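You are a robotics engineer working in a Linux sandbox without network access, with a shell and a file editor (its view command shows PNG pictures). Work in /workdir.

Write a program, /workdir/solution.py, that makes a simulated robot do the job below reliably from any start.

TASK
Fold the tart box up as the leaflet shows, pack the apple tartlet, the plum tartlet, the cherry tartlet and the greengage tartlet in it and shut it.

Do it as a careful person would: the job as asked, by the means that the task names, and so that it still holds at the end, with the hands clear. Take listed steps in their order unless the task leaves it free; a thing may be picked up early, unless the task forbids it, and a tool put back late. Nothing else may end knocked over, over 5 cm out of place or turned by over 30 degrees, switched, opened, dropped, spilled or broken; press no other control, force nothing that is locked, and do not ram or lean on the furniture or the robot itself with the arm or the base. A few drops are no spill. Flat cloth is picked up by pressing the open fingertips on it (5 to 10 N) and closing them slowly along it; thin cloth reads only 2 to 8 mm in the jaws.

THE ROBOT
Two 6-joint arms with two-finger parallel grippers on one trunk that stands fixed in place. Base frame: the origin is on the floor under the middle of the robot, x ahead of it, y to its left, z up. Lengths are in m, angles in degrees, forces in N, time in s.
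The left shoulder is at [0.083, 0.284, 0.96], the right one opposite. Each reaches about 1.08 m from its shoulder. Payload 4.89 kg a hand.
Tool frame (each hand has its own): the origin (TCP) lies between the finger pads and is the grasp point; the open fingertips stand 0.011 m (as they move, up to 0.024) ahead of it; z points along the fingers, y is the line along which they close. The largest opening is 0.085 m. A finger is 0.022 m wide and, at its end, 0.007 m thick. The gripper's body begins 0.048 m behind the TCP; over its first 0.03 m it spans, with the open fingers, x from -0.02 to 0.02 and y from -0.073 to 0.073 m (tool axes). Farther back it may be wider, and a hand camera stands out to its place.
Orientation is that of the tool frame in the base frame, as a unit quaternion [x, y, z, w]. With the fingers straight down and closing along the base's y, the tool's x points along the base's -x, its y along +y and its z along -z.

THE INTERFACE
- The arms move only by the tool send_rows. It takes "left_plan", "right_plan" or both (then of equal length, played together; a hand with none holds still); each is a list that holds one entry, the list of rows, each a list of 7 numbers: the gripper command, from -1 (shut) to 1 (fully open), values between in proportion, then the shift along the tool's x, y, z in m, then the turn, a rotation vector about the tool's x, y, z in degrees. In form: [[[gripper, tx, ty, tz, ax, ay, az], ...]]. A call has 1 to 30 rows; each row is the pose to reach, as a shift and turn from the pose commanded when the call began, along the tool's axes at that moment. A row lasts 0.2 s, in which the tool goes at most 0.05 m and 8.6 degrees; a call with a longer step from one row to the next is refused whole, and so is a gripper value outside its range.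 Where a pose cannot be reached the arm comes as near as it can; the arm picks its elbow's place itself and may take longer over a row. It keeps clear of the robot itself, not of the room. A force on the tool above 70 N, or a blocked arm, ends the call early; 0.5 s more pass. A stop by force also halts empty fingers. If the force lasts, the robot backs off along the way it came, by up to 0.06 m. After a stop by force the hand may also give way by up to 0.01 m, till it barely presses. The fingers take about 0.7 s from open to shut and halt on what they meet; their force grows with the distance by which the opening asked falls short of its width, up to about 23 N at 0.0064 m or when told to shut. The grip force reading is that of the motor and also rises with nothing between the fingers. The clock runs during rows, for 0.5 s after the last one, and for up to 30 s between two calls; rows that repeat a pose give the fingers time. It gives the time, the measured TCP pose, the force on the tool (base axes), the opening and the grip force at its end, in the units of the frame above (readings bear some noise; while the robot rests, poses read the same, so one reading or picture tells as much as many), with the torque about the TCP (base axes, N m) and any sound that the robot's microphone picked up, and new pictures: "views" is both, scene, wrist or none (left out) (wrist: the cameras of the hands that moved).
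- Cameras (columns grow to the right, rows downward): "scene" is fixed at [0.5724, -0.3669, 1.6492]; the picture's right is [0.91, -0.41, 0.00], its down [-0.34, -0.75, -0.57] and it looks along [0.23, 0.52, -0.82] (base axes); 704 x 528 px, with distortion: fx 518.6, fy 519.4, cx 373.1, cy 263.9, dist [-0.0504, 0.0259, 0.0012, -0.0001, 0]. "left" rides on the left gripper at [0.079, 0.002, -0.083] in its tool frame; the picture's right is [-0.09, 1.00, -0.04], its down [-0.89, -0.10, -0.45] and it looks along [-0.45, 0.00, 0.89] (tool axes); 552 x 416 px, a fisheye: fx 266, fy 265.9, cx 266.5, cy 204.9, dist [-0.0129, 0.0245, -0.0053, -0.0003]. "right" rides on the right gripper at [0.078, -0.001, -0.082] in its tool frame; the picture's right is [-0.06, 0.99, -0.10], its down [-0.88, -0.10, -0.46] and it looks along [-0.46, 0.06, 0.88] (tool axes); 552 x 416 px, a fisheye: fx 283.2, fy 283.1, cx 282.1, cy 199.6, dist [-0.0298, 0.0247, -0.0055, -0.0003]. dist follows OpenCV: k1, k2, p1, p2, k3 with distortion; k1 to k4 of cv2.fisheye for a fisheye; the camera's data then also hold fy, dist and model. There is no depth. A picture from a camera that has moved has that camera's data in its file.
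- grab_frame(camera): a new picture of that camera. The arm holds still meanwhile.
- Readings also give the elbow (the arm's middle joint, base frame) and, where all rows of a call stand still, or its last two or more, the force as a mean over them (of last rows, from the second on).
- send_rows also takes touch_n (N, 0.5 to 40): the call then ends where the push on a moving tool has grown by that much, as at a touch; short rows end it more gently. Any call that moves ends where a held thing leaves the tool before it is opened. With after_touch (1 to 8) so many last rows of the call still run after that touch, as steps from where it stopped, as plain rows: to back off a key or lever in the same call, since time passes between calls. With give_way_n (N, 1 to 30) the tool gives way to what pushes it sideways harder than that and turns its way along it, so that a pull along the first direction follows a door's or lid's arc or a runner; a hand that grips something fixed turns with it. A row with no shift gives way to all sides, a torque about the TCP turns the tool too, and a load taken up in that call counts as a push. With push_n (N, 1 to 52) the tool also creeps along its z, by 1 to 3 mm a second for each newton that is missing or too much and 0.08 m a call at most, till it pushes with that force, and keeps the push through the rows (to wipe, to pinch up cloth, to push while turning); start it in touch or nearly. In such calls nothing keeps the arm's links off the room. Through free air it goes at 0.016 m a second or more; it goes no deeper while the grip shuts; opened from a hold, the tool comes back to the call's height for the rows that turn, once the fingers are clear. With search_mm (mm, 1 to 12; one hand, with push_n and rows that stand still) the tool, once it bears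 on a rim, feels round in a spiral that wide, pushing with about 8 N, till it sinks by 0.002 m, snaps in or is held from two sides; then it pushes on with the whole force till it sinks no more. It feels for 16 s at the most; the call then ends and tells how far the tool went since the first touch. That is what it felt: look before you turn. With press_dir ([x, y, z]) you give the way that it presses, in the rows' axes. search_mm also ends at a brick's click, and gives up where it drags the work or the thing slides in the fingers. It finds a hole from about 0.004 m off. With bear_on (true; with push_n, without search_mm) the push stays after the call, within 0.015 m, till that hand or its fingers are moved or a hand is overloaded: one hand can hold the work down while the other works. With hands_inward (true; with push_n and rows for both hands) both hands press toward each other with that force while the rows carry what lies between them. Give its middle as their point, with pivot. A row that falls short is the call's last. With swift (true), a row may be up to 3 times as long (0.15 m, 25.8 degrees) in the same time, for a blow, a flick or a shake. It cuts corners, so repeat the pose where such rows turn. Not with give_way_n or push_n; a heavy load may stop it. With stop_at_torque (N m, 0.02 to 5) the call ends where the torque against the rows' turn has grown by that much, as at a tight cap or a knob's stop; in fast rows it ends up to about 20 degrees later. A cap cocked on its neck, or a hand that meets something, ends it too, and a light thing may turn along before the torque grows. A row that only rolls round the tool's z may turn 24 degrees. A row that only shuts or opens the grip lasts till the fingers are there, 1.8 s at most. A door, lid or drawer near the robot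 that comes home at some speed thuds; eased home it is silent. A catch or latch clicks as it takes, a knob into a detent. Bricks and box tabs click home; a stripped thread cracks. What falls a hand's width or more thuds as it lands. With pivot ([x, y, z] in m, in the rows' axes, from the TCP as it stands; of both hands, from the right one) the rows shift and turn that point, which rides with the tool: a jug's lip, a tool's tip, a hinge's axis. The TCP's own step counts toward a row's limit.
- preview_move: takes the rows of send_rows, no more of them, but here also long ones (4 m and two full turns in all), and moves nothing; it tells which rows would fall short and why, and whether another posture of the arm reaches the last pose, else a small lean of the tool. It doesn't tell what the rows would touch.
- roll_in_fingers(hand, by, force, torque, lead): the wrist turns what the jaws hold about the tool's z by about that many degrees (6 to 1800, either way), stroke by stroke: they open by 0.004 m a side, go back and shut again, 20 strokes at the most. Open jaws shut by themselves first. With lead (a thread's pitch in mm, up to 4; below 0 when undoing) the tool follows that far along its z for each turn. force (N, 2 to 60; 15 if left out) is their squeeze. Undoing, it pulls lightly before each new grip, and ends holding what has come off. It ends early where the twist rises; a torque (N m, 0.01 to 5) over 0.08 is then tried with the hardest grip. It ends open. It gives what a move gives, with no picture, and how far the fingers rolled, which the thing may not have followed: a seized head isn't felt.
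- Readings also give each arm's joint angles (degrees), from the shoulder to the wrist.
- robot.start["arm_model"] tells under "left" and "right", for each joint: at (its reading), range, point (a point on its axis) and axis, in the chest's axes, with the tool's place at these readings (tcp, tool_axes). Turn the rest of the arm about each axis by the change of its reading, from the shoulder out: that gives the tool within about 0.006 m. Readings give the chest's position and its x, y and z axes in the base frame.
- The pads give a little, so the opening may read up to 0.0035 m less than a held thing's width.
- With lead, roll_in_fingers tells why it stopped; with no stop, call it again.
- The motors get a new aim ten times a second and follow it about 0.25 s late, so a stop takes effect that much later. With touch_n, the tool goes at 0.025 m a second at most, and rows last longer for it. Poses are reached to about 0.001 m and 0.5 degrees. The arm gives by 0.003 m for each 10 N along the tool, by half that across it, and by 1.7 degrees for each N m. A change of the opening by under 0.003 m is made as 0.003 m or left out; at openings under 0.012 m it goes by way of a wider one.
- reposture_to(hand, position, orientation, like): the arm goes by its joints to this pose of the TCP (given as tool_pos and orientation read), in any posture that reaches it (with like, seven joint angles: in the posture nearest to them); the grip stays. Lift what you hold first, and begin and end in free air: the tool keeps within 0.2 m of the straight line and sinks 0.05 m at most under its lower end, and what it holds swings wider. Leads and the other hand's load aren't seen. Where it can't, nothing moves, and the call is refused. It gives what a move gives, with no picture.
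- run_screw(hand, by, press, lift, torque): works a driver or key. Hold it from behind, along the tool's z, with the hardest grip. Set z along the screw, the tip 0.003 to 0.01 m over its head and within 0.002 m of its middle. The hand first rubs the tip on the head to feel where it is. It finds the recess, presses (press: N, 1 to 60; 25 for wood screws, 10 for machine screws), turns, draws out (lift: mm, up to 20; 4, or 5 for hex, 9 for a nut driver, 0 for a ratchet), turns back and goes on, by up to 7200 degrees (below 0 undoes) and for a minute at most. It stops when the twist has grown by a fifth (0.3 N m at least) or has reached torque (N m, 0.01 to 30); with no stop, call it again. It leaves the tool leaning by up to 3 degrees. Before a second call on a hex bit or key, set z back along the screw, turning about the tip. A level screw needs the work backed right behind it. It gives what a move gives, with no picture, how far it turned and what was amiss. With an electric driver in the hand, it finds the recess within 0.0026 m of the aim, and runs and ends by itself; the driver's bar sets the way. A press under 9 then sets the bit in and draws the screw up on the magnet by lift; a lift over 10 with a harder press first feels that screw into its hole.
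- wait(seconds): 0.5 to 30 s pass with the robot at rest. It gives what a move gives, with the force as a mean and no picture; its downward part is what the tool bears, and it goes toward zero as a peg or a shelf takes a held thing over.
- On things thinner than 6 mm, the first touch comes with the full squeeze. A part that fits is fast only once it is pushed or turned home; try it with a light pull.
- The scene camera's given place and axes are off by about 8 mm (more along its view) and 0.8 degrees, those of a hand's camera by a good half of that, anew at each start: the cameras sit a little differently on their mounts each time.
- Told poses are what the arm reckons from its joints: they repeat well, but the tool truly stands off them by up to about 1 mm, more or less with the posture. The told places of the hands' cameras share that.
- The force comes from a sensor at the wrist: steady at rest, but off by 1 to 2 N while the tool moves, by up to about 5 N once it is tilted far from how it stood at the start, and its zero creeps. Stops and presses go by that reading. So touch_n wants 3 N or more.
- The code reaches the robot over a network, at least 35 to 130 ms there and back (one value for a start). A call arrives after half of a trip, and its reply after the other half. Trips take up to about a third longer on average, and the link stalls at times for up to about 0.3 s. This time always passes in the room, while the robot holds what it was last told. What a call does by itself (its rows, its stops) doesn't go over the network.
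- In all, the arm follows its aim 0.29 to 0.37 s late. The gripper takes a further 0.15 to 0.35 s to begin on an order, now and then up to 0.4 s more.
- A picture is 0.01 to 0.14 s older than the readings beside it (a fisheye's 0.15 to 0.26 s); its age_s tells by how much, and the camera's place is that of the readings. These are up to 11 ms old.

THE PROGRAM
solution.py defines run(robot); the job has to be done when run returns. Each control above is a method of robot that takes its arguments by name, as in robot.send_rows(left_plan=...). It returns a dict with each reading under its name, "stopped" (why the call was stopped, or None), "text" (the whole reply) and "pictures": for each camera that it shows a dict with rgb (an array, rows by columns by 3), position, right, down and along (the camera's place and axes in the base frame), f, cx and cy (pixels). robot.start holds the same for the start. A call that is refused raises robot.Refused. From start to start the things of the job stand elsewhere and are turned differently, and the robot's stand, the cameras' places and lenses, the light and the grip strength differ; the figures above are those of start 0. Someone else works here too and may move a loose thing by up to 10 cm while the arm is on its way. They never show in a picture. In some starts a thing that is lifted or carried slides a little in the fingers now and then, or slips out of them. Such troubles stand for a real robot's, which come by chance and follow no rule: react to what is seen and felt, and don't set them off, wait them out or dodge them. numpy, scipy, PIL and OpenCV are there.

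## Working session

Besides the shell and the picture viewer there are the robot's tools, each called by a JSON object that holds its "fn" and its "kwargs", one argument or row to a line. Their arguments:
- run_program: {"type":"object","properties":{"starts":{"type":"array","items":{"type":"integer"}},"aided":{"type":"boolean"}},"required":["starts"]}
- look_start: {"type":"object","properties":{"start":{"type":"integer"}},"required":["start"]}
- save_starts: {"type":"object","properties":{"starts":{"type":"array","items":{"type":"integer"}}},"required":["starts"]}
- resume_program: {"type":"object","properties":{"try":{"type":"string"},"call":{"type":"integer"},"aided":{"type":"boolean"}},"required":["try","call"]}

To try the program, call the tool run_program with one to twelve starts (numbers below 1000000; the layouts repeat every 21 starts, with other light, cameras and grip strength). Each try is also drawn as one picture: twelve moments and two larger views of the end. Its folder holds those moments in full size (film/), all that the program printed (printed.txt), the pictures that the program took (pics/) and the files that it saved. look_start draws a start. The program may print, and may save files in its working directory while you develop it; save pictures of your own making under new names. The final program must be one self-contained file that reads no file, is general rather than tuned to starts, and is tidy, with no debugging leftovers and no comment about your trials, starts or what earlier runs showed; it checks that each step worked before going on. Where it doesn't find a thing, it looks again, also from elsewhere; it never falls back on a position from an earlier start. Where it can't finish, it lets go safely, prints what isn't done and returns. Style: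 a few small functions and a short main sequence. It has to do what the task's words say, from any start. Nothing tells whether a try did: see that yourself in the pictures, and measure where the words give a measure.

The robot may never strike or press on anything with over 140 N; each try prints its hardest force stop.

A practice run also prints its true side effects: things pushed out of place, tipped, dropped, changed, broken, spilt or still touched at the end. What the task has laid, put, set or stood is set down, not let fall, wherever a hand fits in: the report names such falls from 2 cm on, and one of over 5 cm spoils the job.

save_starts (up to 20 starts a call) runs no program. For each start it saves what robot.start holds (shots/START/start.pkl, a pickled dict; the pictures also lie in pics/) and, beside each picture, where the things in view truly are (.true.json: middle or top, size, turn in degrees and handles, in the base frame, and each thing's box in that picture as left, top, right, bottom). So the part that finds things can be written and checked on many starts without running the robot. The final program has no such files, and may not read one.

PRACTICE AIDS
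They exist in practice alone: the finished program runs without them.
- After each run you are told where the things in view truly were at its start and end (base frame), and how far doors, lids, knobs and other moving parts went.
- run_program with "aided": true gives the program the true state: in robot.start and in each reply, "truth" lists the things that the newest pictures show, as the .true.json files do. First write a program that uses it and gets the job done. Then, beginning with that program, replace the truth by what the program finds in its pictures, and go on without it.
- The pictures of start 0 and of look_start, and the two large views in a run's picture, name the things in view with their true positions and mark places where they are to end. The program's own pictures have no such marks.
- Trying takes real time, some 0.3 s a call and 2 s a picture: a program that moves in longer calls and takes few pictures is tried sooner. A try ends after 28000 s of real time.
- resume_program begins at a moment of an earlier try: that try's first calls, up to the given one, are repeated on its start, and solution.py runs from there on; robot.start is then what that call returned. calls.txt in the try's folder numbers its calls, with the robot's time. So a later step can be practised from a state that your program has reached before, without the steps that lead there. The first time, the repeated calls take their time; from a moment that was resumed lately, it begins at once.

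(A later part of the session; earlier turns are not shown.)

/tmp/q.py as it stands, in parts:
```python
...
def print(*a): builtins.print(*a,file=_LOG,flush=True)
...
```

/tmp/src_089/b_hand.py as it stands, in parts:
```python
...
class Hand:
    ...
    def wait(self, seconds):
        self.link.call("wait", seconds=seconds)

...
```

```bash
cd /workdir && cat dev/build.py && cat dev/sum.sh && cat src/b_hand.py && cat src/i_main.py && python dev/build.py survey shut_lid
```

```text
"""build.py first last [run]  -> development solution.py"""
import sys,glob,pickle,zlib,base64
ALL='survey lay_out fold_sides fold_ears raise_front roll_inner_wall raise_back fold_lid_panels pack shut_lid'.split()
run=ALL[ALL.index(sys.argv[1]):ALL.index(sys.argv[2])+1]; state='';n=0
if len(sys.argv)>3:
    d=glob.glob(f'/workdir/runs/{sys.argv[3]}')[0]; raw=open(f'{d}/state_{run[0]}.pkl','rb').read(); n=pickle.loads(raw)['n']
    state=base64.b64encode(zlib.compress(raw)).decode(); print('resume',d.split('/')[-1],n)
s=''.join(open(f).read() for f in sorted(glob.glob('/workdir/src/*.py')))
open('/workdir/solution.py','w').write(s+f'RUN={run}\nSTATE="{state}"\nN0={n}\n'+open('/workdir/dev/debug.py').read())
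compile(open('/workdir/solution.py').read(),'s','exec')
#!/bin/bash
cd /workdir; for d in runs/$1*; do echo "$d pushes $(grep -c ' push ' $d/log.txt) pries $(grep -c ' edge [lr] ' $d/log.txt) grips $(grep -c ' carried ' $d/log.txt) dips $(grep 'ear dip' $d/log.txt | awk '{printf "%.2f ",$6}') shut $(grep 'shut share' $d/log.txt | awk '{printf "%.2f ",$5}')"; grep -E "FAILED|done shut| > " $d/log.txt | grep -v -E "'touch'|click, click'\]|left the tool" | cut -c1-${2:-170} | head -5; done; date
# ---------------------------------------------------------------- moving

def finger_length(width):
    """How far the fingertips stand ahead of the TCP at this opening."""
    return 24 - 55 * (1 - np.sqrt(1 - ((width / 2 - 6) / 56) ** 2))


def tool_axes(pose):
    return turn([-pose[5], pose[4], 0]) @ turn(UP * pose[3]) @ np.diag([1, -1, -1])


class Link:
    """The robot, with its newest readings and a count of the clicks that it has heard."""

    def __init__(self, robot):
        self.robot, self.reply, self.clicks = robot, robot.start, 0

    def call(self, control, **arguments):
        self.reply = {**self.reply, **getattr(self.robot, control)(**arguments)}
        self.clicks += self.reply["text"].count("click")
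        return self.reply


class Hand:
    """One arm. It keeps track of the commanded pose, since rows count from there."""

    def __init__(self, link, side):
        self.link, self.side = link, side
        self.sign = 1 if side == "left" else -1
        self.shoulder = np.add(link.reply["arm_model"][side]["point"][0], link.reply["chest position"]) * 1000
        self.aside = np.array([480, 560 * self.sign, 1080, 180, 0, 0.0])
        self.width = min(self.read("opening") * 1000, 85)
        self.mount, self.tare = np.zeros(6), np.zeros(3)
        self.tcp, self.axes = self.measured()

    def read(self, name):
        return np.array(self.link.reply[f"{self.side}_{name}"])

    def measured(self):
        return self.read("tool_pos") * 1000, Rotation.from_quat(self.read("orientation")).as_matrix()

    @property
    def tip(self):
        """Where the fingertips are measured to be."""
        tcp, axes = self.measured()
        return tcp + axes[:, 2] * finger_length(self.width)

    @property
    def force(self):
        return self.read("wrist_force") - self.tare

    @property
    def pose(self):
        """The commanded pose."""
        wrist = -self.axes[:, 2]
        lean = np.degrees(wrist[:2] / np.sinc(np.arccos(min(wrist[2], 1)) / np.pi))
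        x, y, _ = turn([lean[1], -lean[0], 0]) @ self.axes[:, 0]
        return np.r_[self.tcp - wrist * finger_length(self.width), np.degrees(np.arctan2(y, x)), lean]

    def posture(self, poses):
        """The bearing of the arm at these poses, and how much farther it could stretch."""
        lean = np.linalg.norm(poses[..., 4:], axis=-1, keepdims=True) + 1e-9
        wrist = np.concatenate([poses[..., 4:] / lean * sin(lean), cos(lean)], -1)
        x, y, z = np.moveaxis(poses[..., :3] + 266 * wrist - self.shoulder, -1, 0)
        radius = np.sqrt(np.maximum(x ** 2 + y ** 2 - 134 ** 2, 1))
        bearing = np.degrees(np.arctan2(y, x) + self.sign * np.arctan2(134, radius))
        pitch = np.arctan2(wrist[..., 0] * cos(bearing) + wrist[..., 1] * sin(bearing), wrist[..., 2])
        return bearing, 808 - np.hypot(radius - 100 * np.cos(pitch), z + 100 * np.sin(pitch))

    def feasible(self, pose):
        """The pose within the wrist's range of turn, leaning toward the shoulder if it is too far off."""
        pose = pose.copy()
        for _ in range(90):
            bearing, slack = self.posture(pose)
            if slack > 0:
                break
            pose[4:] -= heading(bearing) / 2
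        pose[3] = (pose[3] - bearing) % 360 + bearing
        return pose

    def play(self, track, options):
        """Sends one call's rows; returns why it stopped, if it did."""
        rows = []
        for pose in track:
            axes = tool_axes(pose)
            tcp = pose[:3] - axes[:, 2] * finger_length(self.width)
            spin = Rotation.from_matrix(self.axes.T @ axes).as_rotvec(degrees=True)
            rows.append([float(v) for v in (self.width / 42.5 - 1, *((tcp - self.tcp) @ self.axes / 1000), *spin)])
        reply = self.link.call("send_rows", **{f"{self.side}_plan": [rows]}, **options)
        fell_short = reply["stopped"] or "short by" in reply["text"]
        self.tcp, self.axes = self.measured() if fell_short else (tcp, axes)
        return reply["stopped"] or ""

    def move(self, *poses, width=None, step=45, dwell=0, **options):
        """Goes through the poses in straight lines; returns False if a touch ended that early."""
        poses = poses or [self.pose]
        self.width = self.width if width is None else width
        track = [self.feasible(self.pose)]
        for pose in map(self.feasible, poses):
            change = pose - track[-1]
            rows = max(np.linalg.norm(change[:3]) / step, np.linalg.norm(change[3:]) / 7, 1)
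            track += list(np.linspace(track[-1], pose, int(np.ceil(rows - 1e-6)) + 1)[1:])
        track = track[1:] + track[-1:] * dwell
        while track:
            done, stopped = 30, self.play(track[:30], options)
            if "as much as was asked" in stopped:
                return False
            if "left the tool" in stopped:
                done = np.argmin([np.linalg.norm(pose[:3] - self.tip) for pose in track[:30]]) + 1
            elif stopped:
                raise Trouble(f"the {self.side} hand was {stopped}")
            track = track[done:]
        return True

    def hover(self, *poses, **options):
        """Moves to a place in free air, settles and zeroes its reckoning of pose and force there."""
        self.move(*poses, dwell=3, **options)
        self.tcp, self.axes = self.measured()
        self.tare = self.read("wrist_force")

    def look(self, *poses, width=0):
        self.hover(*poses, width=width, views="wrist")
        return View(self)

    def viewpoint(self, target, distance):
        """The pose, turned as the target pose is, from which the camera sees that at this distance."""
        pose = target.copy()
        for _ in range(45):
            pose[:3] = target[:3] - tool_axes(pose) @ [79 - 0.17 * distance, 0, distance - 107]
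            bearing, slack = self.posture(pose)
            if slack > 5:
                break
            pose[4:] -= heading(bearing)
        return pose

    def wait(self, seconds):
        self.link.call("wait", seconds=seconds)

    def press(self, direction, force):
        """Feeds along the direction until it pushes with this force; returns whether it does."""
        for _ in range(7):
            lacking = force + self.force @ direction
            if abs(lacking) < 2:
                return True
            self.move(shifted(self.pose, direction * np.clip(lacking / 2.5, -5, 5)), dwell=2)
        return False

    def pin(self, spot):
        """Holds the card down at this spot with shut fingers."""
        spot = raised(spot, np.abs(tool_axes(spot)[2, :2]) @ [11, 7])
        self.move(raised(spot, 8), width=0, step=20)
        self.move(raised(spot, -2), step=5)
        inward = np.r_[-0.2 * heading(self.posture(spot)[0]), -0.98]  # the arm gives outward under load
        self.move(dwell=8, push_n=44, bear_on=True, press_dir=[float(v) for v in inward @ self.axes])
        self.tcp, self.axes = self.measured()



# ---------------------------------------------------------------- the job

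def let_go(hand):
    """Sets down whatever the hand holds, and draws back."""
    try:
        hand.tcp, hand.axes = hand.measured()
        holding = hand.read("opening") > 0.001 and feels_something(hand)
        if holding:
            hand.move(raised(hand.pose, -75), step=2.5, touch_n=4)
        release(hand, min(hand.width + 15, 85) if holding else hand.width)
    except (Trouble, hand.link.robot.Refused) as trouble:
        print(f"The {hand.side} hand could not draw back: {trouble}")


STEPS = [(survey, "find the blank"),
         (lay_out, "lay it within reach"),
         (fold_sides, "fold up the sides"),
         (fold_ears, "fold in the ears"),
         (raise_front, "raise the front wall"),
         (roll_inner_wall, "roll in the inner wall"),
         (raise_back, "raise the back wall"),
         (fold_lid_panels, "fold the lid's wings and flap"),
         (pack, "pack the tartlets"),
         (shut_lid, "shut the lid")]


def run(robot):
    bench = Bench(robot)
    for index, (step, _) in enumerate(STEPS):
        try:
            step(bench)
        except (Trouble, robot.Refused) as trouble:
            let_go(bench.right)
            let_go(bench.left)
            print(f"Stopped: {trouble}. Not done: {', '.join(name for _, name in STEPS[index:])}.")
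            return
    print("The box is folded, packed and shut.")
    if not bench.all_upright:
        print("Not done: a tartlet has turned over and lies upside down in it.")
```

{"fn": "run_program", "kwargs": {
  "starts": [116]
}}

```text
start 116: the program ran to its end; ended at 1207 s after 451 calls; force stops 0; side effects: none; picture: runs/090_start116/film.png
truly, at the start (base frame, m): tart box middle [0.791, 0.231, 0.734], turned 173.0 degrees; apple tartlet middle [0.946, -0.165, 0.755], turned -161.0 degrees; tart box inside top [0.791, 0.229, 0.736], turned 173.0 degrees; plum tartlet middle [1.063, -0.243, 0.755], turned 142.0 degrees; cherry tartlet middle [1.013, -0.141, 0.755], turned -121.0 degrees; greengage tartlet middle [1.0, -0.286, 0.755], turned 115.0 degrees; tart box right side middle [0.687, 0.243, 0.734], turned to -0.0 degrees (shut 90.0, open 0.0); tart box right back ear middle [0.674, 0.134, 0.734], turned to 0.0 degrees (shut 90.0, open 0.0); tart box right front ear middle [0.7, 0.352, 0.734], turned to -0.0 degrees (shut 90.0, open 0.0); tart box back wall middle [0.778, 0.122, 0.734], turned to -0.0 degrees (shut 90.0, open 0.0); tart box right lid wing middle [0.672, 0.026, 0.734], turned to 0.0 degrees (shut 90.0, open 0.0); tart box front wall middle [0.804, 0.34, 0.734], turned to -0.0 degrees (shut 90.0, open 0.0); tart box lid middle [0.766, 0.018, 0.734], turned to 0.0 degrees (shut 90.0, open 0.0); tart box wall top middle [0.807, 0.368, 0.734], turned to -0.0 degrees (shut 90.0, open 0.0); tart box left side middle [0.895, 0.218, 0.734], turned to -0.0 degrees (shut 90.0, open 0.0); tart box inner wall middle [0.811, 0.397, 0.734], turned to 0.0 degrees (shut 90.0, open 0.0)
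truly, at the end (base frame, m): tart box middle [0.743, 0.087, 0.734], turned 1.0 degrees; apple tartlet middle [0.712, 0.119, 0.745], turned -87.0 degrees; tart box inside top [0.743, 0.088, 0.736], turned 1.0 degrees; plum tartlet middle [0.774, 0.121, 0.745], turned 157.0 degrees; cherry tartlet middle [0.714, 0.058, 0.745], turned 121.0 degrees; greengage tartlet middle [0.797, -0.037, 0.756], turned -56.0 degrees; tart box lid flap middle [0.738, 0.337, 0.875], turned to 67.9 degrees (shut 90.0, open 0.0); tart box wall top middle [0.745, 0.006, 0.785], turned to 92.6 degrees (shut 90.0, open 0.0); tart box right side middle [0.822, 0.088, 0.76], turned to 89.7 degrees (shut 90.0, open 0.0); tart box inner wall middle [0.745, 0.01, 0.76], turned to 86.6 degrees (shut 90.0, open 0.0); tart box front wall middle [0.745, 0.002, 0.76], turned to 89.5 degrees (shut 90.0, open 0.0); tart box lid middle [0.739, 0.277, 0.809], turned to -0.3 degrees (shut 90.0, open 0.0); tart box right back ear middle [0.792, 0.171, 0.76], turned to 85.7 degrees (shut 90.0, open 0.0); tart box right lid wing middle [0.815, 0.27, 0.827], turned to 87.4 degrees (shut 90.0, open 0.0); tart box left lid wing middle [0.665, 0.267, 0.827], turned to 89.2 degrees (shut 90.0, open 0.0); tart box left side middle [0.664, 0.085, 0.76], turned to 89.8 degrees (shut 90.0, open 0.0)
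truly, parts that move: tart box right side turns from 90 (shut) to 0 (open) degrees: -0 at the start, -0 to 145.2 on the way, 89.7 at the end; tart box right back ear turns from 90 (shut) to 0 (open) degrees: 0 at the start, -24.8 to 147.6 on the way, 85.7 at the end; tart box right front ear turns from 90 (shut) to 0 (open) degrees: -0 at the start, -24.8 to 144.6 on the way, 89.6 at the end; tart box back wall turns from 90 (shut) to 0 (open) degrees: -0 at the start, -4.4 to 90.5 on the way, 35.5 at the end; tart box right lid wing turns from 90 (shut) to 0 (open) degrees: 0 at the start, 0 to 149.2 on the way, 87.4 at the end; tart box front wall turns from 90 (shut) to 0 (open) degrees: -0 at the start, -0 to 90.5 on the way, 89.5 at the end; tart box lid turns from 90 (shut) to 0 (open) degrees: 0 at the start, -2.9 to 0.6 on the way, -0.3 at the end; tart box wall top turns from 90 (shut) to 0 (open) degrees: -0 at the start, -0 to 93.9 on the way, 92.6 at the end
```

```bash
cd /workdir && cat runs/090_start116/printed.txt | tail -5; awk '/done fold_lid_panels/{f=1} f' runs/090_start116/log.txt | cut -c1-220; ls runs/090_start116/pics | grep png | tail -32
```

```text
#213 647s == done fold_lid_panels 
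#214 651s locate [742.8  86.1 732.7] 1.2 moved [-2.3 -2.3] 0.1 share 0.98 
#215 656s  round 3.2 [ 264.4 -233.2   30. ]
#215 656s  round 2.7 [ 313.1 -337.3   30. ]
#215 656s  round 2.5 [ 249.2 -378.9   30. ]
#215 656s  round 1.7 [ 197.9 -255.8   30. ]
#215 656s grip [ 946.3 -164.6  751.9   60.    -6.   -10.4] [ 23.4 198.  132.7 106.3]
#216 666s  round 2.6 [ 198.3 -254.3   32. ]
#216 666s rim [0. 0. 0.] 50.5
#221 674s squeeze 61.5 0.0
#224 678s squeeze 58.5 0.1
#227 682s squeeze 55.5 0.2
#230 686s squeeze 52.5 0.2
#233 690s squeeze 49.5 0.1
#236 694s squeeze 46.5 0.93
#239 698s squeeze 43.5 1.9
#239 698s grip [710.  120.4 742.9 135.    8.5  -8.5] [198.    4.9 258.7 212. ]
#244 710s carried r cmd [-32.   35.1  85. ] meas [-32.4  34.8  83.9] F [ 0.6 -0.4 -0.9] w 44.2 grip 2.6 
#247 719s set r cmd [-32.   35.1   9.7] meas [-32.2  35.    9.3] F [0.6 0.4 0.4] w 44.2 
#251 729s locate [743.   85.8 732.7] 1.2 moved [ 0.2 -0.3] -0.0 share 0.97 
#251 729s  round 1.6 [-30.  33.  23.]
#252 734s  round 3.2 [ 264.2 -233.    30. ]
#252 734s  round 2.5 [ 312.  -337.1   30. ]
#252 734s  round 2.4 [ 249.1 -377.7   30. ]
#252 734s grip [1000.  -285.   751.9   51.    -7.6   -9.3] [ 58.9 198.   25.4 103.3]
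#253 744s  round 3.4 [ 249.2 -377.3   32. ]
#253 744s rim [0. 0. 0.] 50.5
#258 753s squeeze 61.5 0.2
#261 757s squeeze 58.5 0.17
#264 761s squeeze 55.5 0.2
#267 765s squeeze 52.5 0.07
#270 769s squeeze 49.5 0.37
#273 773s squeeze 46.5 1.23
#273 773s grip [711.7  56.  742.9 231.    7.6   9.3] [ 11.8   3.  214.5 310.3]
#278 786s    > ['stopped in row 11 (right hand): the held thing left the tool; the commanded pose is now the measured one']
#279 789s carried r cmd [-31.9 -29.1  85. ] meas [-31.6 -29.7  85. ] F [ 0.4 -0.1 -0.3] w 45.400000000000006 grip 0.0 
#286 797s squeeze 43.5 0.17
#294 809s locate [742.8  85.9 732.7] 1.2 moved [-0.2  0.1] 0.0 share 0.98 
#294 809s  round 1.6 [-30.  33.  23.]
#295 814s  round 3.3 [ 264.5 -233.3   30. ]
#295 814s  round 2.7 [ 312.2 -337.3   30. ]
#296 821s  round 3.3 [ 264.2 -234.    30. ]
#296 821s  round 1.5 [ 312.  -338.1   30. ]
#297 828s  round 3.0 [ 264.3 -234.2   30. ]
#297 828s grip [1013.1 -140.9  752.1   36.   -16.2  -11.8] [ 81.7 198.   21.5  56.2]
#298 838s  round 4.0 [ 265.4 -233.    32. ]
#298 838s rim [0. 0. 0.] 50.0
#303 846s squeeze 61.0 0.03
#306 850s squeeze 58.0 0.07
#309 854s squeeze 55.0 0.0
#312 858s squeeze 52.0 0.33
#315 862s squeeze 49.0 0.2
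#318 866s squeeze 46.0 1.57
#318 866s grip [ 927.4 -180.2  752.1  108.     6.2  -19. ] [120.1 198.   29.1 209.5]
#322 876s carried r cmd [ 178.8 -270.    32. ] meas [ 179.1 -270.6   32.3] F [ 0.6 -0.8 -1.2] w 45.1 grip 1.1 
#325 880s    > ['touch']
#325 880s set r cmd [ 179.4 -270.6   20.9] meas [ 179.4 -270.6   20.9] F [ 0.3 -0.6 -0.3] w 45.1 
#329 890s locate [743.   85.8 732.7] 1.2 moved [ 0.3 -0.1] -0.0 share 0.97 
#329 890s  round 1.6 [-30.  33.  23.]
#330 895s  round 3.7 [ 179.8 -274.3   30. ]
#330 895s  round 2.7 [ 312.4 -337.2   30. ]
#331 902s  round 3.3 [ 179.5 -274.6   30. ]
#331 902s  round 1.6 [ 312.1 -337.5   30. ]
#332 909s  round 0.8 [ 173.8 -257.2   30. ]
#332 909s grip [ 927.6 -183.6  751.9  114.     4.9  -11. ] [134.3 198.   25.  217.4]
#337 927s locate [742.8  85.8 732.7] 1.2 moved [-0.2 -0. ] -0.1 share 0.96 
#337 927s  round 1.7 [-30.  33.  23.]
#338 932s  round 3.3 [ 237.  -301.5   30. ]
#338 932s  round 2.6 [ 313.3 -337.1   30. ]
#339 940s  round 3.0 [ 236.4 -301.7   30. ]
#339 940s  round 1.5 [ 312.7 -337.3   30. ]
#340 946s grip [ 985.8 -209.8  751.9   57.    -6.5  -10.1] [ 23.  198.   23.1 106.2]
#341 955s  round 3.7 [ 237.2 -299.7   32. ]
#341 955s rim [0. 0. 0.] 50.0
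#346 963s squeeze 61.0 0.0
#349 967s squeeze 58.0 0.07
#352 971s squeeze 55.0 0.23
#355 975s squeeze 52.0 0.13
#358 979s squeeze 49.0 0.4
#361 984s squeeze 46.0 1.33
#361 984s grip [711.4  56.  742.9 231.    7.6   9.3] [ 11.9   3.  215.1 310.3]
#366 999s carried r cmd [-31.9 -29.1  85. ] meas [-31.5 -28.2  83.9] F [ 0.4 -0.2  0. ] w 45.400000000000006 grip 1.3 
#369 1008s set r cmd [-31.9 -29.1   9.7] meas [-31.1 -28.7   9.4] F [0.  0.1 0.6] w 45.400000000000006 
#373 1015s locate [742.8  85.7 732.7] 1.2 moved [ 0.1 -0.1] 0.1 share 0.96 
#373 1015s  round 3.8 [-30. -27.  23.]
#373 1015s  round 1.6 [-30.  33.  23.]
#374 1020s  round 2.6 [ 312.1 -336.8   30. ]
#375 1027s  round 1.5 [ 311.5 -336.8   30. ]
#376 1033s grip [1063.5 -243.3  752.4   18.   -24.7   -8. ] [198.  198.   20.4  31.2]
#377 1043s  round 3.9 [ 312.6 -335.7   32. ]
#377 1043s rim [0. 0. 0.] 50.0
#382 1051s squeeze 61.0 0.13
#385 1055s squeeze 58.0 0.03
#388 1059s squeeze 55.0 0.03
#391 1063s squeeze 52.0 0.2
#394 1067s squeeze 49.0 0.47
#397 1072s squeeze 46.0 1.7
#397 1072s grip [ 927.2 -179.6  752.4  105.     6.7  -25.1] [198.  198.   38.4 206.8]
#401 1081s    > ['stopped in row 23 (right hand): the held thing left the tool; the commanded pose is now the measured one']
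#402 1082s carried r cmd [ 178.6 -269.2   32. ] meas [ 178.7 -268.5   31.8] F [ 0.6 -1.3 -1.5] w 44.8 grip 1.3 
#405 1086s set r cmd [ 178.6 -269.2   19.2] meas [ 179.1 -268.5   19.7] F [ 0.7 -0.8 -0.6] w 44.8 
#409 1096s locate [742.9  85.9 732.7] 1.2 moved [0.  0.1] 0.0 share 0.97 
#409 1096s  round 3.8 [-29. -27.  23.]
#409 1096s  round 1.6 [-30.  33.  23.]
#410 1101s  round 3.4 [ 179.8 -272.5   30. ]
#411 1109s  round 2.9 [ 179.5 -272.7   30. ]
#412 1115s  round 0.8 [ 173.7 -257.2   30. ]
#412 1115s grip [ 927.5 -181.7  751.9  114.     4.9  -11. ] [198.  198.   23.8 217.1]
#413 1123s  round 3.5 [ 179.4 -271.9   32. ]
#413 1123s rim [0. 0. 0.] 50.0
#418 1131s squeeze 61.0 0.03
#421 1135s squeeze 58.0 0.33
#424 1139s squeeze 55.0 0.1
#427 1143s squeeze 52.0 0.03
#430 1147s squeeze 49.0 0.47
#433 1152s squeeze 46.0 1.4
#433 1152s grip [774.2 121.5 742.9  42.   -8.9  -8. ] [ 11.1   2.7 301.1  24.6]
#437 1162s carried r cmd [32.1 35.  85. ] meas [32.2 35.3 84.6] F [-0.3  0.2 -0.3] w 45.1 grip 1.4 
#440 1170s set r cmd [32.1 35.   9.7] meas [32.6 35.6  9.6] F [-0.1  0.6 -0.1] w 45.1 
#445 1184s locate [743.   86.3 732.7] 1.2 moved [0.1 0.4] -0.0 share 0.97 
#445 1184s  round 3.9 [-30. -27.  23.]
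#445 1184s  round 3.1 [31. 34. 23.]
#445 1184s  round 1.6 [-30.  33.  23.]
#447 1196s  round 2.6 [31.1 27.9 30. ]
#448 1202s  round 2.8 [30.9 30.9 30. ]
#448 1202s FAILED pack Trouble('a tartlet is not to be seen') 
#449 1202s 
#450 1202s 
#451 1202s 
338_right.png
339_right.png
340_right.png
341_right.png
373_right.png
374_right.png
375_right.png
377_right.png
378_right.png
382_right.png
383_right.png
384_right.png
385_right.png
386_right.png
420_right.png
421_right.png
422_right.png
423_right.png
424_right.png
457_right.png
458_right.png
459_right.png
460_right.png
461_right.png
493_right.png
494_right.png
496_right.png
497_right.png
498_right.png
499_scene.png
500_left.png
501_right.png
```

View /workdir/runs/090_start116/film.png

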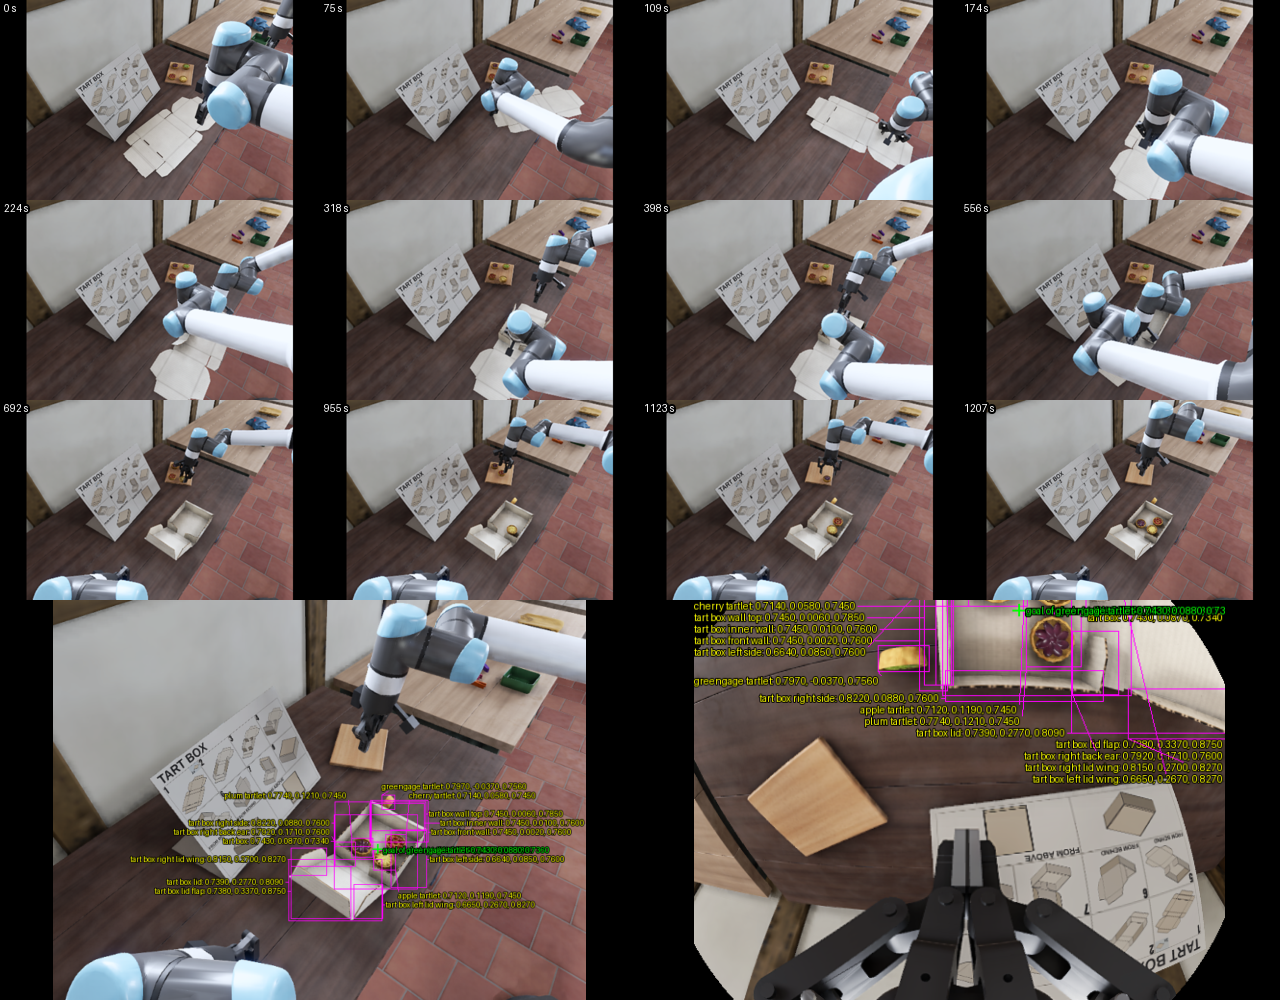

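```bash
cd /workdir && cat src/c_view.py && cat > solution.py <<'EOF'
def run(robot):
    s = robot.start
    print({k: s[k] for k in s if k.startswith("right_") or k == "t"})
    for _ in range(4):
        r = robot.wait(seconds=0.5)
        print(r["right_opening"], r["right_gripper_force"])
EOF
```

```text
# ---------------------------------------------------------------- seeing

class View:
    """The newest picture from a hand's fisheye camera."""

    def __init__(self, hand):
        self.hand, self.picture = hand, hand.link.reply["pictures"][hand.side]
        self.tip, self.tool, self.width = hand.tip, hand.measured()[1], hand.width

    def camera(self):
        """The camera's place and axes, with the error of its mount taken out."""
        axes = np.array([self.picture[name] for name in ("right", "down", "along")]).T
        place = np.array(self.picture["position"]) * 1000 + axes @ self.hand.mount[:3]
        return place, axes @ turn(self.hand.mount[3:])

    def rays(self, points):
        place, axes = self.camera()
        return (points - place) @ axes

    def behind_fingers(self, points):
        eye = (self.camera()[0] - self.tip) @ self.tool
        rays = (points - self.tip) @ self.tool - eye
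        crossing = eye + rays * (eye[0] - 13) / np.maximum(-rays[..., :1], 1)
        aside = np.abs(crossing[..., 1]) - self.width / 2
        return (crossing[..., 2] < 4) & (aside > -2) & (aside < 10 - 0.58 * crossing[..., 2])

    def colours(self, points):
        """The colours seen at these points; NaN where they are out of sight."""
        picture = self.picture
        x, y, z = np.moveaxis(self.rays(points), -1, 0)
        radius = np.hypot(x, y) + 1e-9
        angle = np.arctan2(radius, z)
        scale = angle * np.polyval([*picture["dist"][::-1], 1], angle ** 2) / radius
        scale[(angle > 1.1) | self.behind_fingers(points)] = 1e6
        pixel = [picture["cy"] + picture["fy"] * y * scale, picture["cx"] + picture["f"] * x * scale]
        planes = np.moveaxis(picture["rgb"], -1, 0).astype(np.float32)
        return np.stack([map_coordinates(p, pixel, order=1, cval=np.nan) for p in planes], -1)


def grid(x_range, y_range, z, step):
    x, y = np.meshgrid(np.arange(*x_range, step), np.arange(*y_range, step), indexing="ij")
    return np.stack([x, y, np.full(x.shape, z)], -1).astype(float)


def brightness(colours):
    return np.log(colours.mean(-1) + 8)


def slopes(image, blur):
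    """The picture's gradient, with strong edges counting no more than clear ones."""
    slope = np.nan_to_num([gaussian_filter(image, blur, order) for order in ((1, 0), (0, 1))]) * blur
    return np.moveaxis(slope / np.sqrt((slope ** 2).sum(0) + 0.1 ** 2), 0, -1)


def correlate(image, kernel):
    return cv2.filter2D(image, -1, kernel, borderType=cv2.BORDER_CONSTANT)


def search(views, outline, table_z, yaws, within):
    """Where, within a part of the table, a light shape with this outline fits best: score and frame."""
    step = 4
    cells = grid((300, 1300), (-650, 900), table_z + outline[0, 0, 2], step)
    field = sum(slopes(brightness(view.colours(cells)), 1.5) for view in views).astype(np.float32)
    field[~within(cells)] = 0
    size = int(np.linalg.norm(outline[0, :, :2], axis=1).max() / step) + 1
    best = (-np.inf, None)
    for yaw in yaws:
        points, normals = outline[:, :, :2] @ turn(UP * yaw)[:2, :2].T
        kernel = np.zeros((2 * size + 1, 2 * size + 1, 2), np.float32)
        np.add.at(kernel, tuple(np.round(points / step).astype(int).T + size), -normals)
        score = sum(correlate(field[..., k], kernel[..., k]) for k in (0, 1))
        if score.max() > best[0]:
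            best = (score.max(), Frame(*cells.reshape(-1, 3)[score.argmax(), :2], table_z, yaw))
    return best


def edges(view, frame, outline, span):
    """For each point of the outline, the nearest step from light to dark, and whether it is clear."""
    offsets = np.arange(-span - 3, span + 3.1, 0.25)
    lines = frame.world(outline[0][:, None] + offsets[:, None] * outline[1][:, None])
    grey = (view.colours(lines).mean(-1) + 8) ** 1.5
    fall = np.nan_to_num(-gaussian_filter1d(grey, 4, axis=1, order=1))[:, 12:-12]
    rows, at = np.arange(len(fall)), fall.argmax(1) + 12
    clear = (grey[rows, at - 12] > 1.5 * grey[rows, at + 12]) & (np.abs(offsets[at]) < span)
    return lines[rows, at], clear


def fit(views, frame, outline, spans=(14, 5, 3), calibrate=False):
    """Fits the outline to the pictures; returns its frame and the share of it that was seen.

    With calibrate, the errors of the cameras' mounts are fitted too."""
    hands = list(dict.fromkeys(view.hand for view in views)) if calibrate else []
    usual = np.r_[frame.origin[:2], frame.yaw, 0, np.zeros(6 * len(hands))]
    spread = [100, 100, 100, 1] + [5, 5, 5, 0.5, 0.5, 0.5] * len(hands)

    def misses(values):
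        trial = Frame(*values[:2], frame.origin[2], values[2])
        for hand, mount in zip(hands, values[4:].reshape(-1, 6)):
            hand.mount = mount
        found = []
        for view, (rays, clear) in zip(views, sightings):
            place, axes = view.camera()
            place, rays = trial.local(place), rays @ axes.T @ trial.axes
            hits = place + rays * ((outline[0, :, 2] - place[2]) / rays[:, 2])[:, None]
            found.append((((hits - outline[0]) * outline[1]).sum(1) - values[3])[clear])
        return np.concatenate(found)

    def costs(values):
        found = misses(values) * 4 / span
        return np.r_[np.sign(found) * np.sqrt(np.log1p(found ** 2)) * span / 4, (values - usual) / spread]

    for span in spans:
        sightings = [edges(view, frame, outline, span) for view in views]
        sightings = [(view.rays(points), clear) for view, (points, clear) in zip(views, sightings)]
        start = np.concatenate([frame.origin[:2], [frame.yaw, 0]] + [hand.mount for hand in hands])
        values = start + least_squares(lambda change: costs(start + change), np.zeros(len(start))).x
        share = (np.abs(misses(values)) < 2).sum() / (outline.shape[1] * len(views))
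        frame = Frame(*values[:2], frame.origin[2], values[2])
    return frame, share


def typical_colour(view, frame, outline, offset):
    """The median colour this far outside an outline."""
    colours = view.colours(frame.world(outline[0] + offset * outline[1]))
    return np.ma.median(np.ma.masked_invalid(colours), axis=0).filled(np.nan)


def beside(blank, cells, gap):
    return (np.abs(blank.local(cells)[..., :2] - [0, 72]) > [130 + gap, 265 + gap]).any(-1)


def on_board(board, cells, gap):
    return (np.abs(board.local(cells)[..., :2]) < BOARD[0, :, :2].max(0) + gap).all(-1)


def tartlet_likeness(image):
    """For each pixel of 1 mm, how clearly it lies amid a pattern of fruit with a rim on all four sides."""
    slope = np.nan_to_num([gaussian_filter(np.log(image + 20), (1, 1, 0), order) for order in ((1, 0, 0), (0, 1, 0))])
    slope = (slope / np.sqrt((slope ** 2).sum((0, 3), keepdims=True) + 0.08 ** 2)).astype(np.float32)
    offsets = np.mgrid[-32:33, -32:33]
    distance = np.hypot(*offsets) + 1e-9
    sides = []
    for bearing in range(0, 360, 90):
        energy = 0
        for radius in range(20, 30):
            arc = np.maximum(1 - np.abs(distance - radius), 0) * (np.tensordot(heading(bearing), offsets, 1) > 0)
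            step = sum(correlate(slope[k], arc * offsets[k] / distance / arc.sum()) for k in (0, 1))
            energy = energy + (step ** 2).sum(-1)
        sides.append(energy)
    middle = distance < 16
    return np.prod(sides, 0) ** 0.25 * correlate(np.sqrt((slope ** 2).sum((0, 3))), middle / middle.sum())


def find_tartlets(view, cells):
    """The cells of this 1 mm grid at which the tops of tartlets are seen, the clearest first."""
    score, tops = tartlet_likeness(view.colours(cells)), []
    while score.max() > 0.8:
        tops.append(cells.reshape(-1, 3)[score.argmax()])
        NOTE("round", score.max(), tops[-1], view)
        score[np.linalg.norm(cells - tops[-1], axis=-1) < 45] = 0
    return tops


def circles(radii):
    return radii[:, None, None] * np.c_[heading(np.arange(0, 360, 5)).T, np.zeros(72)]


def shows_fruit(view, top):
    """Whether the tartlet shows its ring of fruit rather than its smooth underside."""
    return np.nanmean(np.abs(np.diff(brightness(view.colours(top + circles(np.arange(14, 20))))))) > 0.04


def fit_rim(view, top):
    """A tartlet's exact top and its diameter, from the step between its filling and its light rim."""
    centres, radii = grid((-5, 6), (-5, 6), 0, 1).reshape(-1, 3) + top, np.arange(18, 30, 0.25)
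    rise = gaussian_filter1d(brightness(view.colours(centres[:, None, None] + circles(radii))), 3, axis=1, order=1)
    centre, radius = np.unravel_index(np.nansum(rise, 2).argmax(), rise.shape[:2])
    return centres[centre], 2 * (radii[radius] + CRUST)


def find_board(views, table_z, spot, within):
    _, board = search(views, BOARD, table_z, range(0, 180, 5),
                      lambda cells: within(cells) & (np.linalg.norm(cells - spot, axis=-1) < 220))
    return fit(views, board, BOARD, spans=(12, 8))[0]


def colour_steps(image):
    """For each row, how much of its length shows a step in colour across it."""
    step = gaussian_filter1d(np.log(image + 8), 1.5, axis=0, order=1)
    seen = np.isfinite(step[..., 0])
    step = np.nan_to_num(step - 0.75 * step.mean(-1, keepdims=True))
    step /= np.sqrt((step ** 2).sum(-1, keepdims=True) + 0.015 ** 2)
    return np.linalg.norm(gaussian_filter1d(step, 15, axis=1), axis=-1).sum(1) / (seen.sum(1) + 40)


def find_table_edge(views, blank, board):
    """A frame on the table's near edge: a straight step in colour, short of the board, with even wood behind."""
    best = (-np.inf, None)
    for yaw in np.arange(-14, 14.1, 0.5):
        frame = Frame(0, 150, blank.origin[2], yaw)
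        cells = frame.world(grid((420, frame.local(board.origin)[0]), (-600, 450), 0, 3))
        bare = beside(blank, cells, 12) & ~on_board(board, cells, 25)
        steps = sum(colour_steps(np.where(bare[..., None], view.colours(cells), np.nan)) for view in views)
        score = np.correlate(steps, np.r_[1, 0, 0, 0, [-0.1] * 10])
        if score.max() > best[0]:
            best = (score.max(), frame.at(420 + 3 * score.argmax(), 0))
    return best[1]


class Room:
    """The free room on the table, between its edge, the board and what stands at the back."""

    def __init__(self, views, edge, blank, board):
        self.edge = edge
        self.cells = grid((200, 1300), (-600, 800), blank.origin[2], 5)
        depth = self.edge.local(self.cells)[..., 0]
        taken = (depth > 500) | (self.cells[..., 1] > 790)
        for view in views:
            table, card = (brightness(typical_colour(view, blank, BLANK, offset)) for offset in (20, -10))
            light = gaussian_filter(brightness(view.colours(self.cells)), 1) > 0.55 * table + 0.45 * card
            taken |= light & (depth > 330) & beside(blank, self.cells, 12)
        taken |= on_board(board, self.cells, 5)
        self.clearances = 5 * (distance_transform_edt(~taken) - distance_transform_edt(taken))

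    def clearance(self, spots):
        """How far these spots, given as x + iy, are from the nearest thing."""
        spots = (spots - complex(*self.cells[0, 0, :2])) / 5
        return map_coordinates(self.clearances, [spots.real, spots.imag], order=0, mode="nearest")

    def depth(self, spots):
        """How far these spots lie inside the table's edge."""
        return ((spots - complex(*self.edge.origin[:2])) / complex(*heading(self.edge.yaw))).real
```

{"fn": "resume_program", "kwargs": {
  "try": "089_start116",
  "call": 378
}}

```text
start 116: the program ran to its end; ended at 998 s after 4 calls; force stops 0; side effects: plum tartlet broken; plum tartlet is still touched; picture: runs/091_start116/film.png
truly, at the start (base frame, m): tart box middle [0.791, 0.231, 0.734], turned 173.0 degrees; apple tartlet middle [0.946, -0.165, 0.755], turned -161.0 degrees; tart box inside top [0.791, 0.229, 0.736], turned 173.0 degrees; plum tartlet middle [1.063, -0.243, 0.755], turned 142.0 degrees; cherry tartlet middle [1.013, -0.141, 0.755], turned -121.0 degrees; greengage tartlet middle [1.0, -0.286, 0.755], turned 115.0 degrees; tart box right side middle [0.687, 0.243, 0.734], turned to -0.0 degrees (shut 90.0, open 0.0); tart box right back ear middle [0.674, 0.134, 0.734], turned to 0.0 degrees (shut 90.0, open 0.0); tart box right front ear middle [0.7, 0.352, 0.734], turned to -0.0 degrees (shut 90.0, open 0.0); tart box back wall middle [0.778, 0.122, 0.734], turned to -0.0 degrees (shut 90.0, open 0.0); tart box right lid wing middle [0.672, 0.026, 0.734], turned to 0.0 degrees (shut 90.0, open 0.0); tart box front wall middle [0.804, 0.34, 0.734], turned to -0.0 degrees (shut 90.0, open 0.0); tart box lid middle [0.766, 0.018, 0.734],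 turned to 0.0 degrees (shut 90.0, open 0.0); tart box wall top middle [0.807, 0.368, 0.734], turned to -0.0 degrees (shut 90.0, open 0.0); tart box left side middle [0.895, 0.218, 0.734], turned to -0.0 degrees (shut 90.0, open 0.0); tart box inner wall middle [0.811, 0.397, 0.734], turned to 0.0 degrees (shut 90.0, open 0.0)
truly, at the end (base frame, m): tart box middle [0.745, 0.007, 0.734], turned 1.0 degrees; apple tartlet middle [0.713, 0.04, 0.745], turned -86.0 degrees; tart box inside top [0.745, 0.009, 0.736], turned 1.0 degrees; plum tartlet middle [1.063, -0.244, 0.764], turned 142.0 degrees; cherry tartlet middle [0.774, 0.039, 0.745], turned -122.0 degrees; greengage tartlet middle [0.715, -0.023, 0.745], turned -71.0 degrees; pastry board middle [1.005, -0.223, 0.739], turned -154.0 degrees; tart box lid flap middle [0.739, 0.264, 0.868], turned to 67.8 degrees (shut 90.0, open 0.0); tart box lid middle [0.74, 0.201, 0.804], turned to -0.4 degrees (shut 90.0, open 0.0); tart box right lid wing middle [0.816, 0.195, 0.823], turned to 88.6 degrees (shut 90.0, open 0.0); tart box left lid wing middle [0.666, 0.191, 0.823], turned to 88.8 degrees (shut 90.0, open 0.0); tart box right front ear middle [0.797, -0.072, 0.76], turned to 89.6 degrees (shut 90.0, open 0.0); tart box right side middle [0.824, 0.009, 0.76], turned to 89.7 degrees (shut 90.0, open 0.0); tart box front wall middle [0.747, -0.077, 0.76], turned to 89.5 degrees (shut 90.0, open 0.0); tart box wall top middle [0.747, -0.074, 0.785], turned to 92.5 degrees (shut 90.0, open 0.0); tart box inner wall middle [0.747, -0.07, 0.76], turned to 86.7 degrees (shut 90.0, open 0.0)
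truly, parts that move: tart box right side turns from 90 (shut) to 0 (open) degrees: -0 at the start, -0 to 145 on the way, 89.7 at the end; tart box right back ear turns from 90 (shut) to 0 (open) degrees: 0 at the start, -24.3 to 147 on the way, 85.3 at the end; tart box right front ear turns from 90 (shut) to 0 (open) degrees: -0 at the start, -24.3 to 144.8 on the way, 89.6 at the end; tart box back wall turns from 90 (shut) to 0 (open) degrees: -0 at the start, -3 to 90.5 on the way, 33 at the end; tart box right lid wing turns from 90 (shut) to 0 (open) degrees: 0 at the start, 0 to 151.2 on the way, 88.6 at the end; tart box front wall turns from 90 (shut) to 0 (open) degrees: -0 at the start, -0 to 90.5 on the way, 89.5 at the end; tart box lid turns from 90 (shut) to 0 (open) degrees: 0 at the start, -3.9 to 0.9 on the way, -0.4 at the end; tart box wall top turns from 90 (shut) to 0 (open) degrees: -0 at the start, -0 to 93.9 on the way, 92.5 at the end
{'t': 993.9, 'right_tool_pos': [1.0569, -0.2461, 0.7803], 'right_orientation': [0.962, 0.152, 0.223, -0.036], 'right_wrist_force': [0.5, 0.9, 1.1], 'right_mean force': [0.47, 0.89, 0.89], 'right_ft_torque': [-0.2, 0.12, -0.06], 'right_opening': 0.0419, 'right_gripper_force': 2.1, 'right_joint angles': [0.4, 81.3, 0.0, 18.8, 125.2, 82.3, 164.3], 'right_elbow': [0.48, -0.4101, 1.024]}
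0.0419 1.8
0.0419 1.7
0.0419 1.8
0.0419 1.6
```

{"fn": "resume_program", "kwargs": {
  "try": "089_start116",
  "call": 372
}}

```text
start 116: the program ran to its end; ended at 990 s after 4 calls; force stops 0; side effects: plum tartlet broken; plum tartlet is still touched; picture: runs/092_start116/film.png
truly, at the start (base frame, m): tart box middle [0.791, 0.231, 0.734], turned 173.0 degrees; apple tartlet middle [0.946, -0.165, 0.755], turned -161.0 degrees; tart box inside top [0.791, 0.229, 0.736], turned 173.0 degrees; plum tartlet middle [1.063, -0.243, 0.755], turned 142.0 degrees; cherry tartlet middle [1.013, -0.141, 0.755], turned -121.0 degrees; greengage tartlet middle [1.0, -0.286, 0.755], turned 115.0 degrees; tart box right side middle [0.687, 0.243, 0.734], turned to -0.0 degrees (shut 90.0, open 0.0); tart box right back ear middle [0.674, 0.134, 0.734], turned to 0.0 degrees (shut 90.0, open 0.0); tart box right front ear middle [0.7, 0.352, 0.734], turned to -0.0 degrees (shut 90.0, open 0.0); tart box back wall middle [0.778, 0.122, 0.734], turned to -0.0 degrees (shut 90.0, open 0.0); tart box right lid wing middle [0.672, 0.026, 0.734], turned to 0.0 degrees (shut 90.0, open 0.0); tart box front wall middle [0.804, 0.34, 0.734], turned to -0.0 degrees (shut 90.0, open 0.0); tart box lid middle [0.766, 0.018, 0.734], turned to 0.0 degrees (shut 90.0, open 0.0); tart box wall top middle [0.807, 0.368, 0.734], turned to -0.0 degrees (shut 90.0, open 0.0); tart box left side middle [0.895, 0.218, 0.734], turned to -0.0 degrees (shut 90.0, open 0.0); tart box inner wall middle [0.811, 0.397, 0.734], turned to 0.0 degrees (shut 90.0, open 0.0)
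truly, at the end (base frame, m): tart box middle [0.745, 0.007, 0.734], turned 1.0 degrees; apple tartlet middle [0.713, 0.04, 0.745], turned -86.0 degrees; tart box inside top [0.745, 0.009, 0.736], turned 1.0 degrees; plum tartlet middle [1.064, -0.244, 0.755], turned 142.0 degrees; cherry tartlet middle [0.774, 0.039, 0.745], turned -122.0 degrees; greengage tartlet middle [0.715, -0.023, 0.745], turned -71.0 degrees; pastry board middle [1.005, -0.223, 0.739], turned -154.0 degrees; tart box lid flap middle [0.739, 0.264, 0.868], turned to 67.8 degrees (shut 90.0, open 0.0); tart box lid middle [0.74, 0.201, 0.804], turned to -0.4 degrees (shut 90.0, open 0.0); tart box right lid wing middle [0.816, 0.195, 0.823], turned to 88.6 degrees (shut 90.0, open 0.0); tart box left lid wing middle [0.666, 0.191, 0.823], turned to 88.8 degrees (shut 90.0, open 0.0); tart box right front ear middle [0.797, -0.072, 0.76], turned to 89.6 degrees (shut 90.0, open 0.0); tart box right side middle [0.824, 0.009, 0.76], turned to 89.7 degrees (shut 90.0, open 0.0); tart box front wall middle [0.747, -0.077, 0.76], turned to 89.5 degrees (shut 90.0, open 0.0); tart box wall top middle [0.747, -0.074, 0.785], turned to 92.5 degrees (shut 90.0, open 0.0); tart box inner wall middle [0.747, -0.07, 0.76], turned to 86.7 degrees (shut 90.0, open 0.0)
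truly, parts that move: tart box right side turns from 90 (shut) to 0 (open) degrees: -0 at the start, -0 to 145 on the way, 89.7 at the end; tart box right back ear turns from 90 (shut) to 0 (open) degrees: 0 at the start, -24.3 to 147 on the way, 85.3 at the end; tart box right front ear turns from 90 (shut) to 0 (open) degrees: -0 at the start, -24.3 to 144.8 on the way, 89.6 at the end; tart box back wall turns from 90 (shut) to 0 (open) degrees: -0 at the start, -3 to 90.5 on the way, 33 at the end; tart box right lid wing turns from 90 (shut) to 0 (open) degrees: 0 at the start, 0 to 151.2 on the way, 88.6 at the end; tart box front wall turns from 90 (shut) to 0 (open) degrees: -0 at the start, -0 to 90.5 on the way, 89.5 at the end; tart box lid turns from 90 (shut) to 0 (open) degrees: 0 at the start, -3.9 to 0.9 on the way, -0.4 at the end; tart box wall top turns from 90 (shut) to 0 (open) degrees: -0 at the start, -0 to 93.9 on the way, 92.5 at the end
{'t': 985.8, 'right_tool_pos': [1.0577, -0.2455, 0.771], 'right_orientation': [0.962, 0.152, 0.223, -0.036], 'right_wrist_force': [0.0, 0.8, 1.0], 'right_mean force': [0.11, 0.87, 0.98], 'right_ft_torque': [-0.18, 0.04, -0.06], 'right_opening': 0.0464, 'right_gripper_force': 0.6, 'right_joint angles': [0.5, 82.4, 0.0, 18.0, 125.4, 82.3, 164.3], 'right_elbow': [0.481, -0.4101, 1.017]}
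0.0464 0.3
0.0464 0.2
0.0464 0.3
0.0464 0.1
```

{"fn": "save_starts", "kwargs": {
  "starts": [116,88]
}}

```text
shots/116: start.pkl, pics/000_scene.true.json, pics/000_right.true.json, pics/000_left.true.json
shots/88: start.pkl, pics/000_scene.true.json, pics/000_right.true.json, pics/000_left.true.json
```

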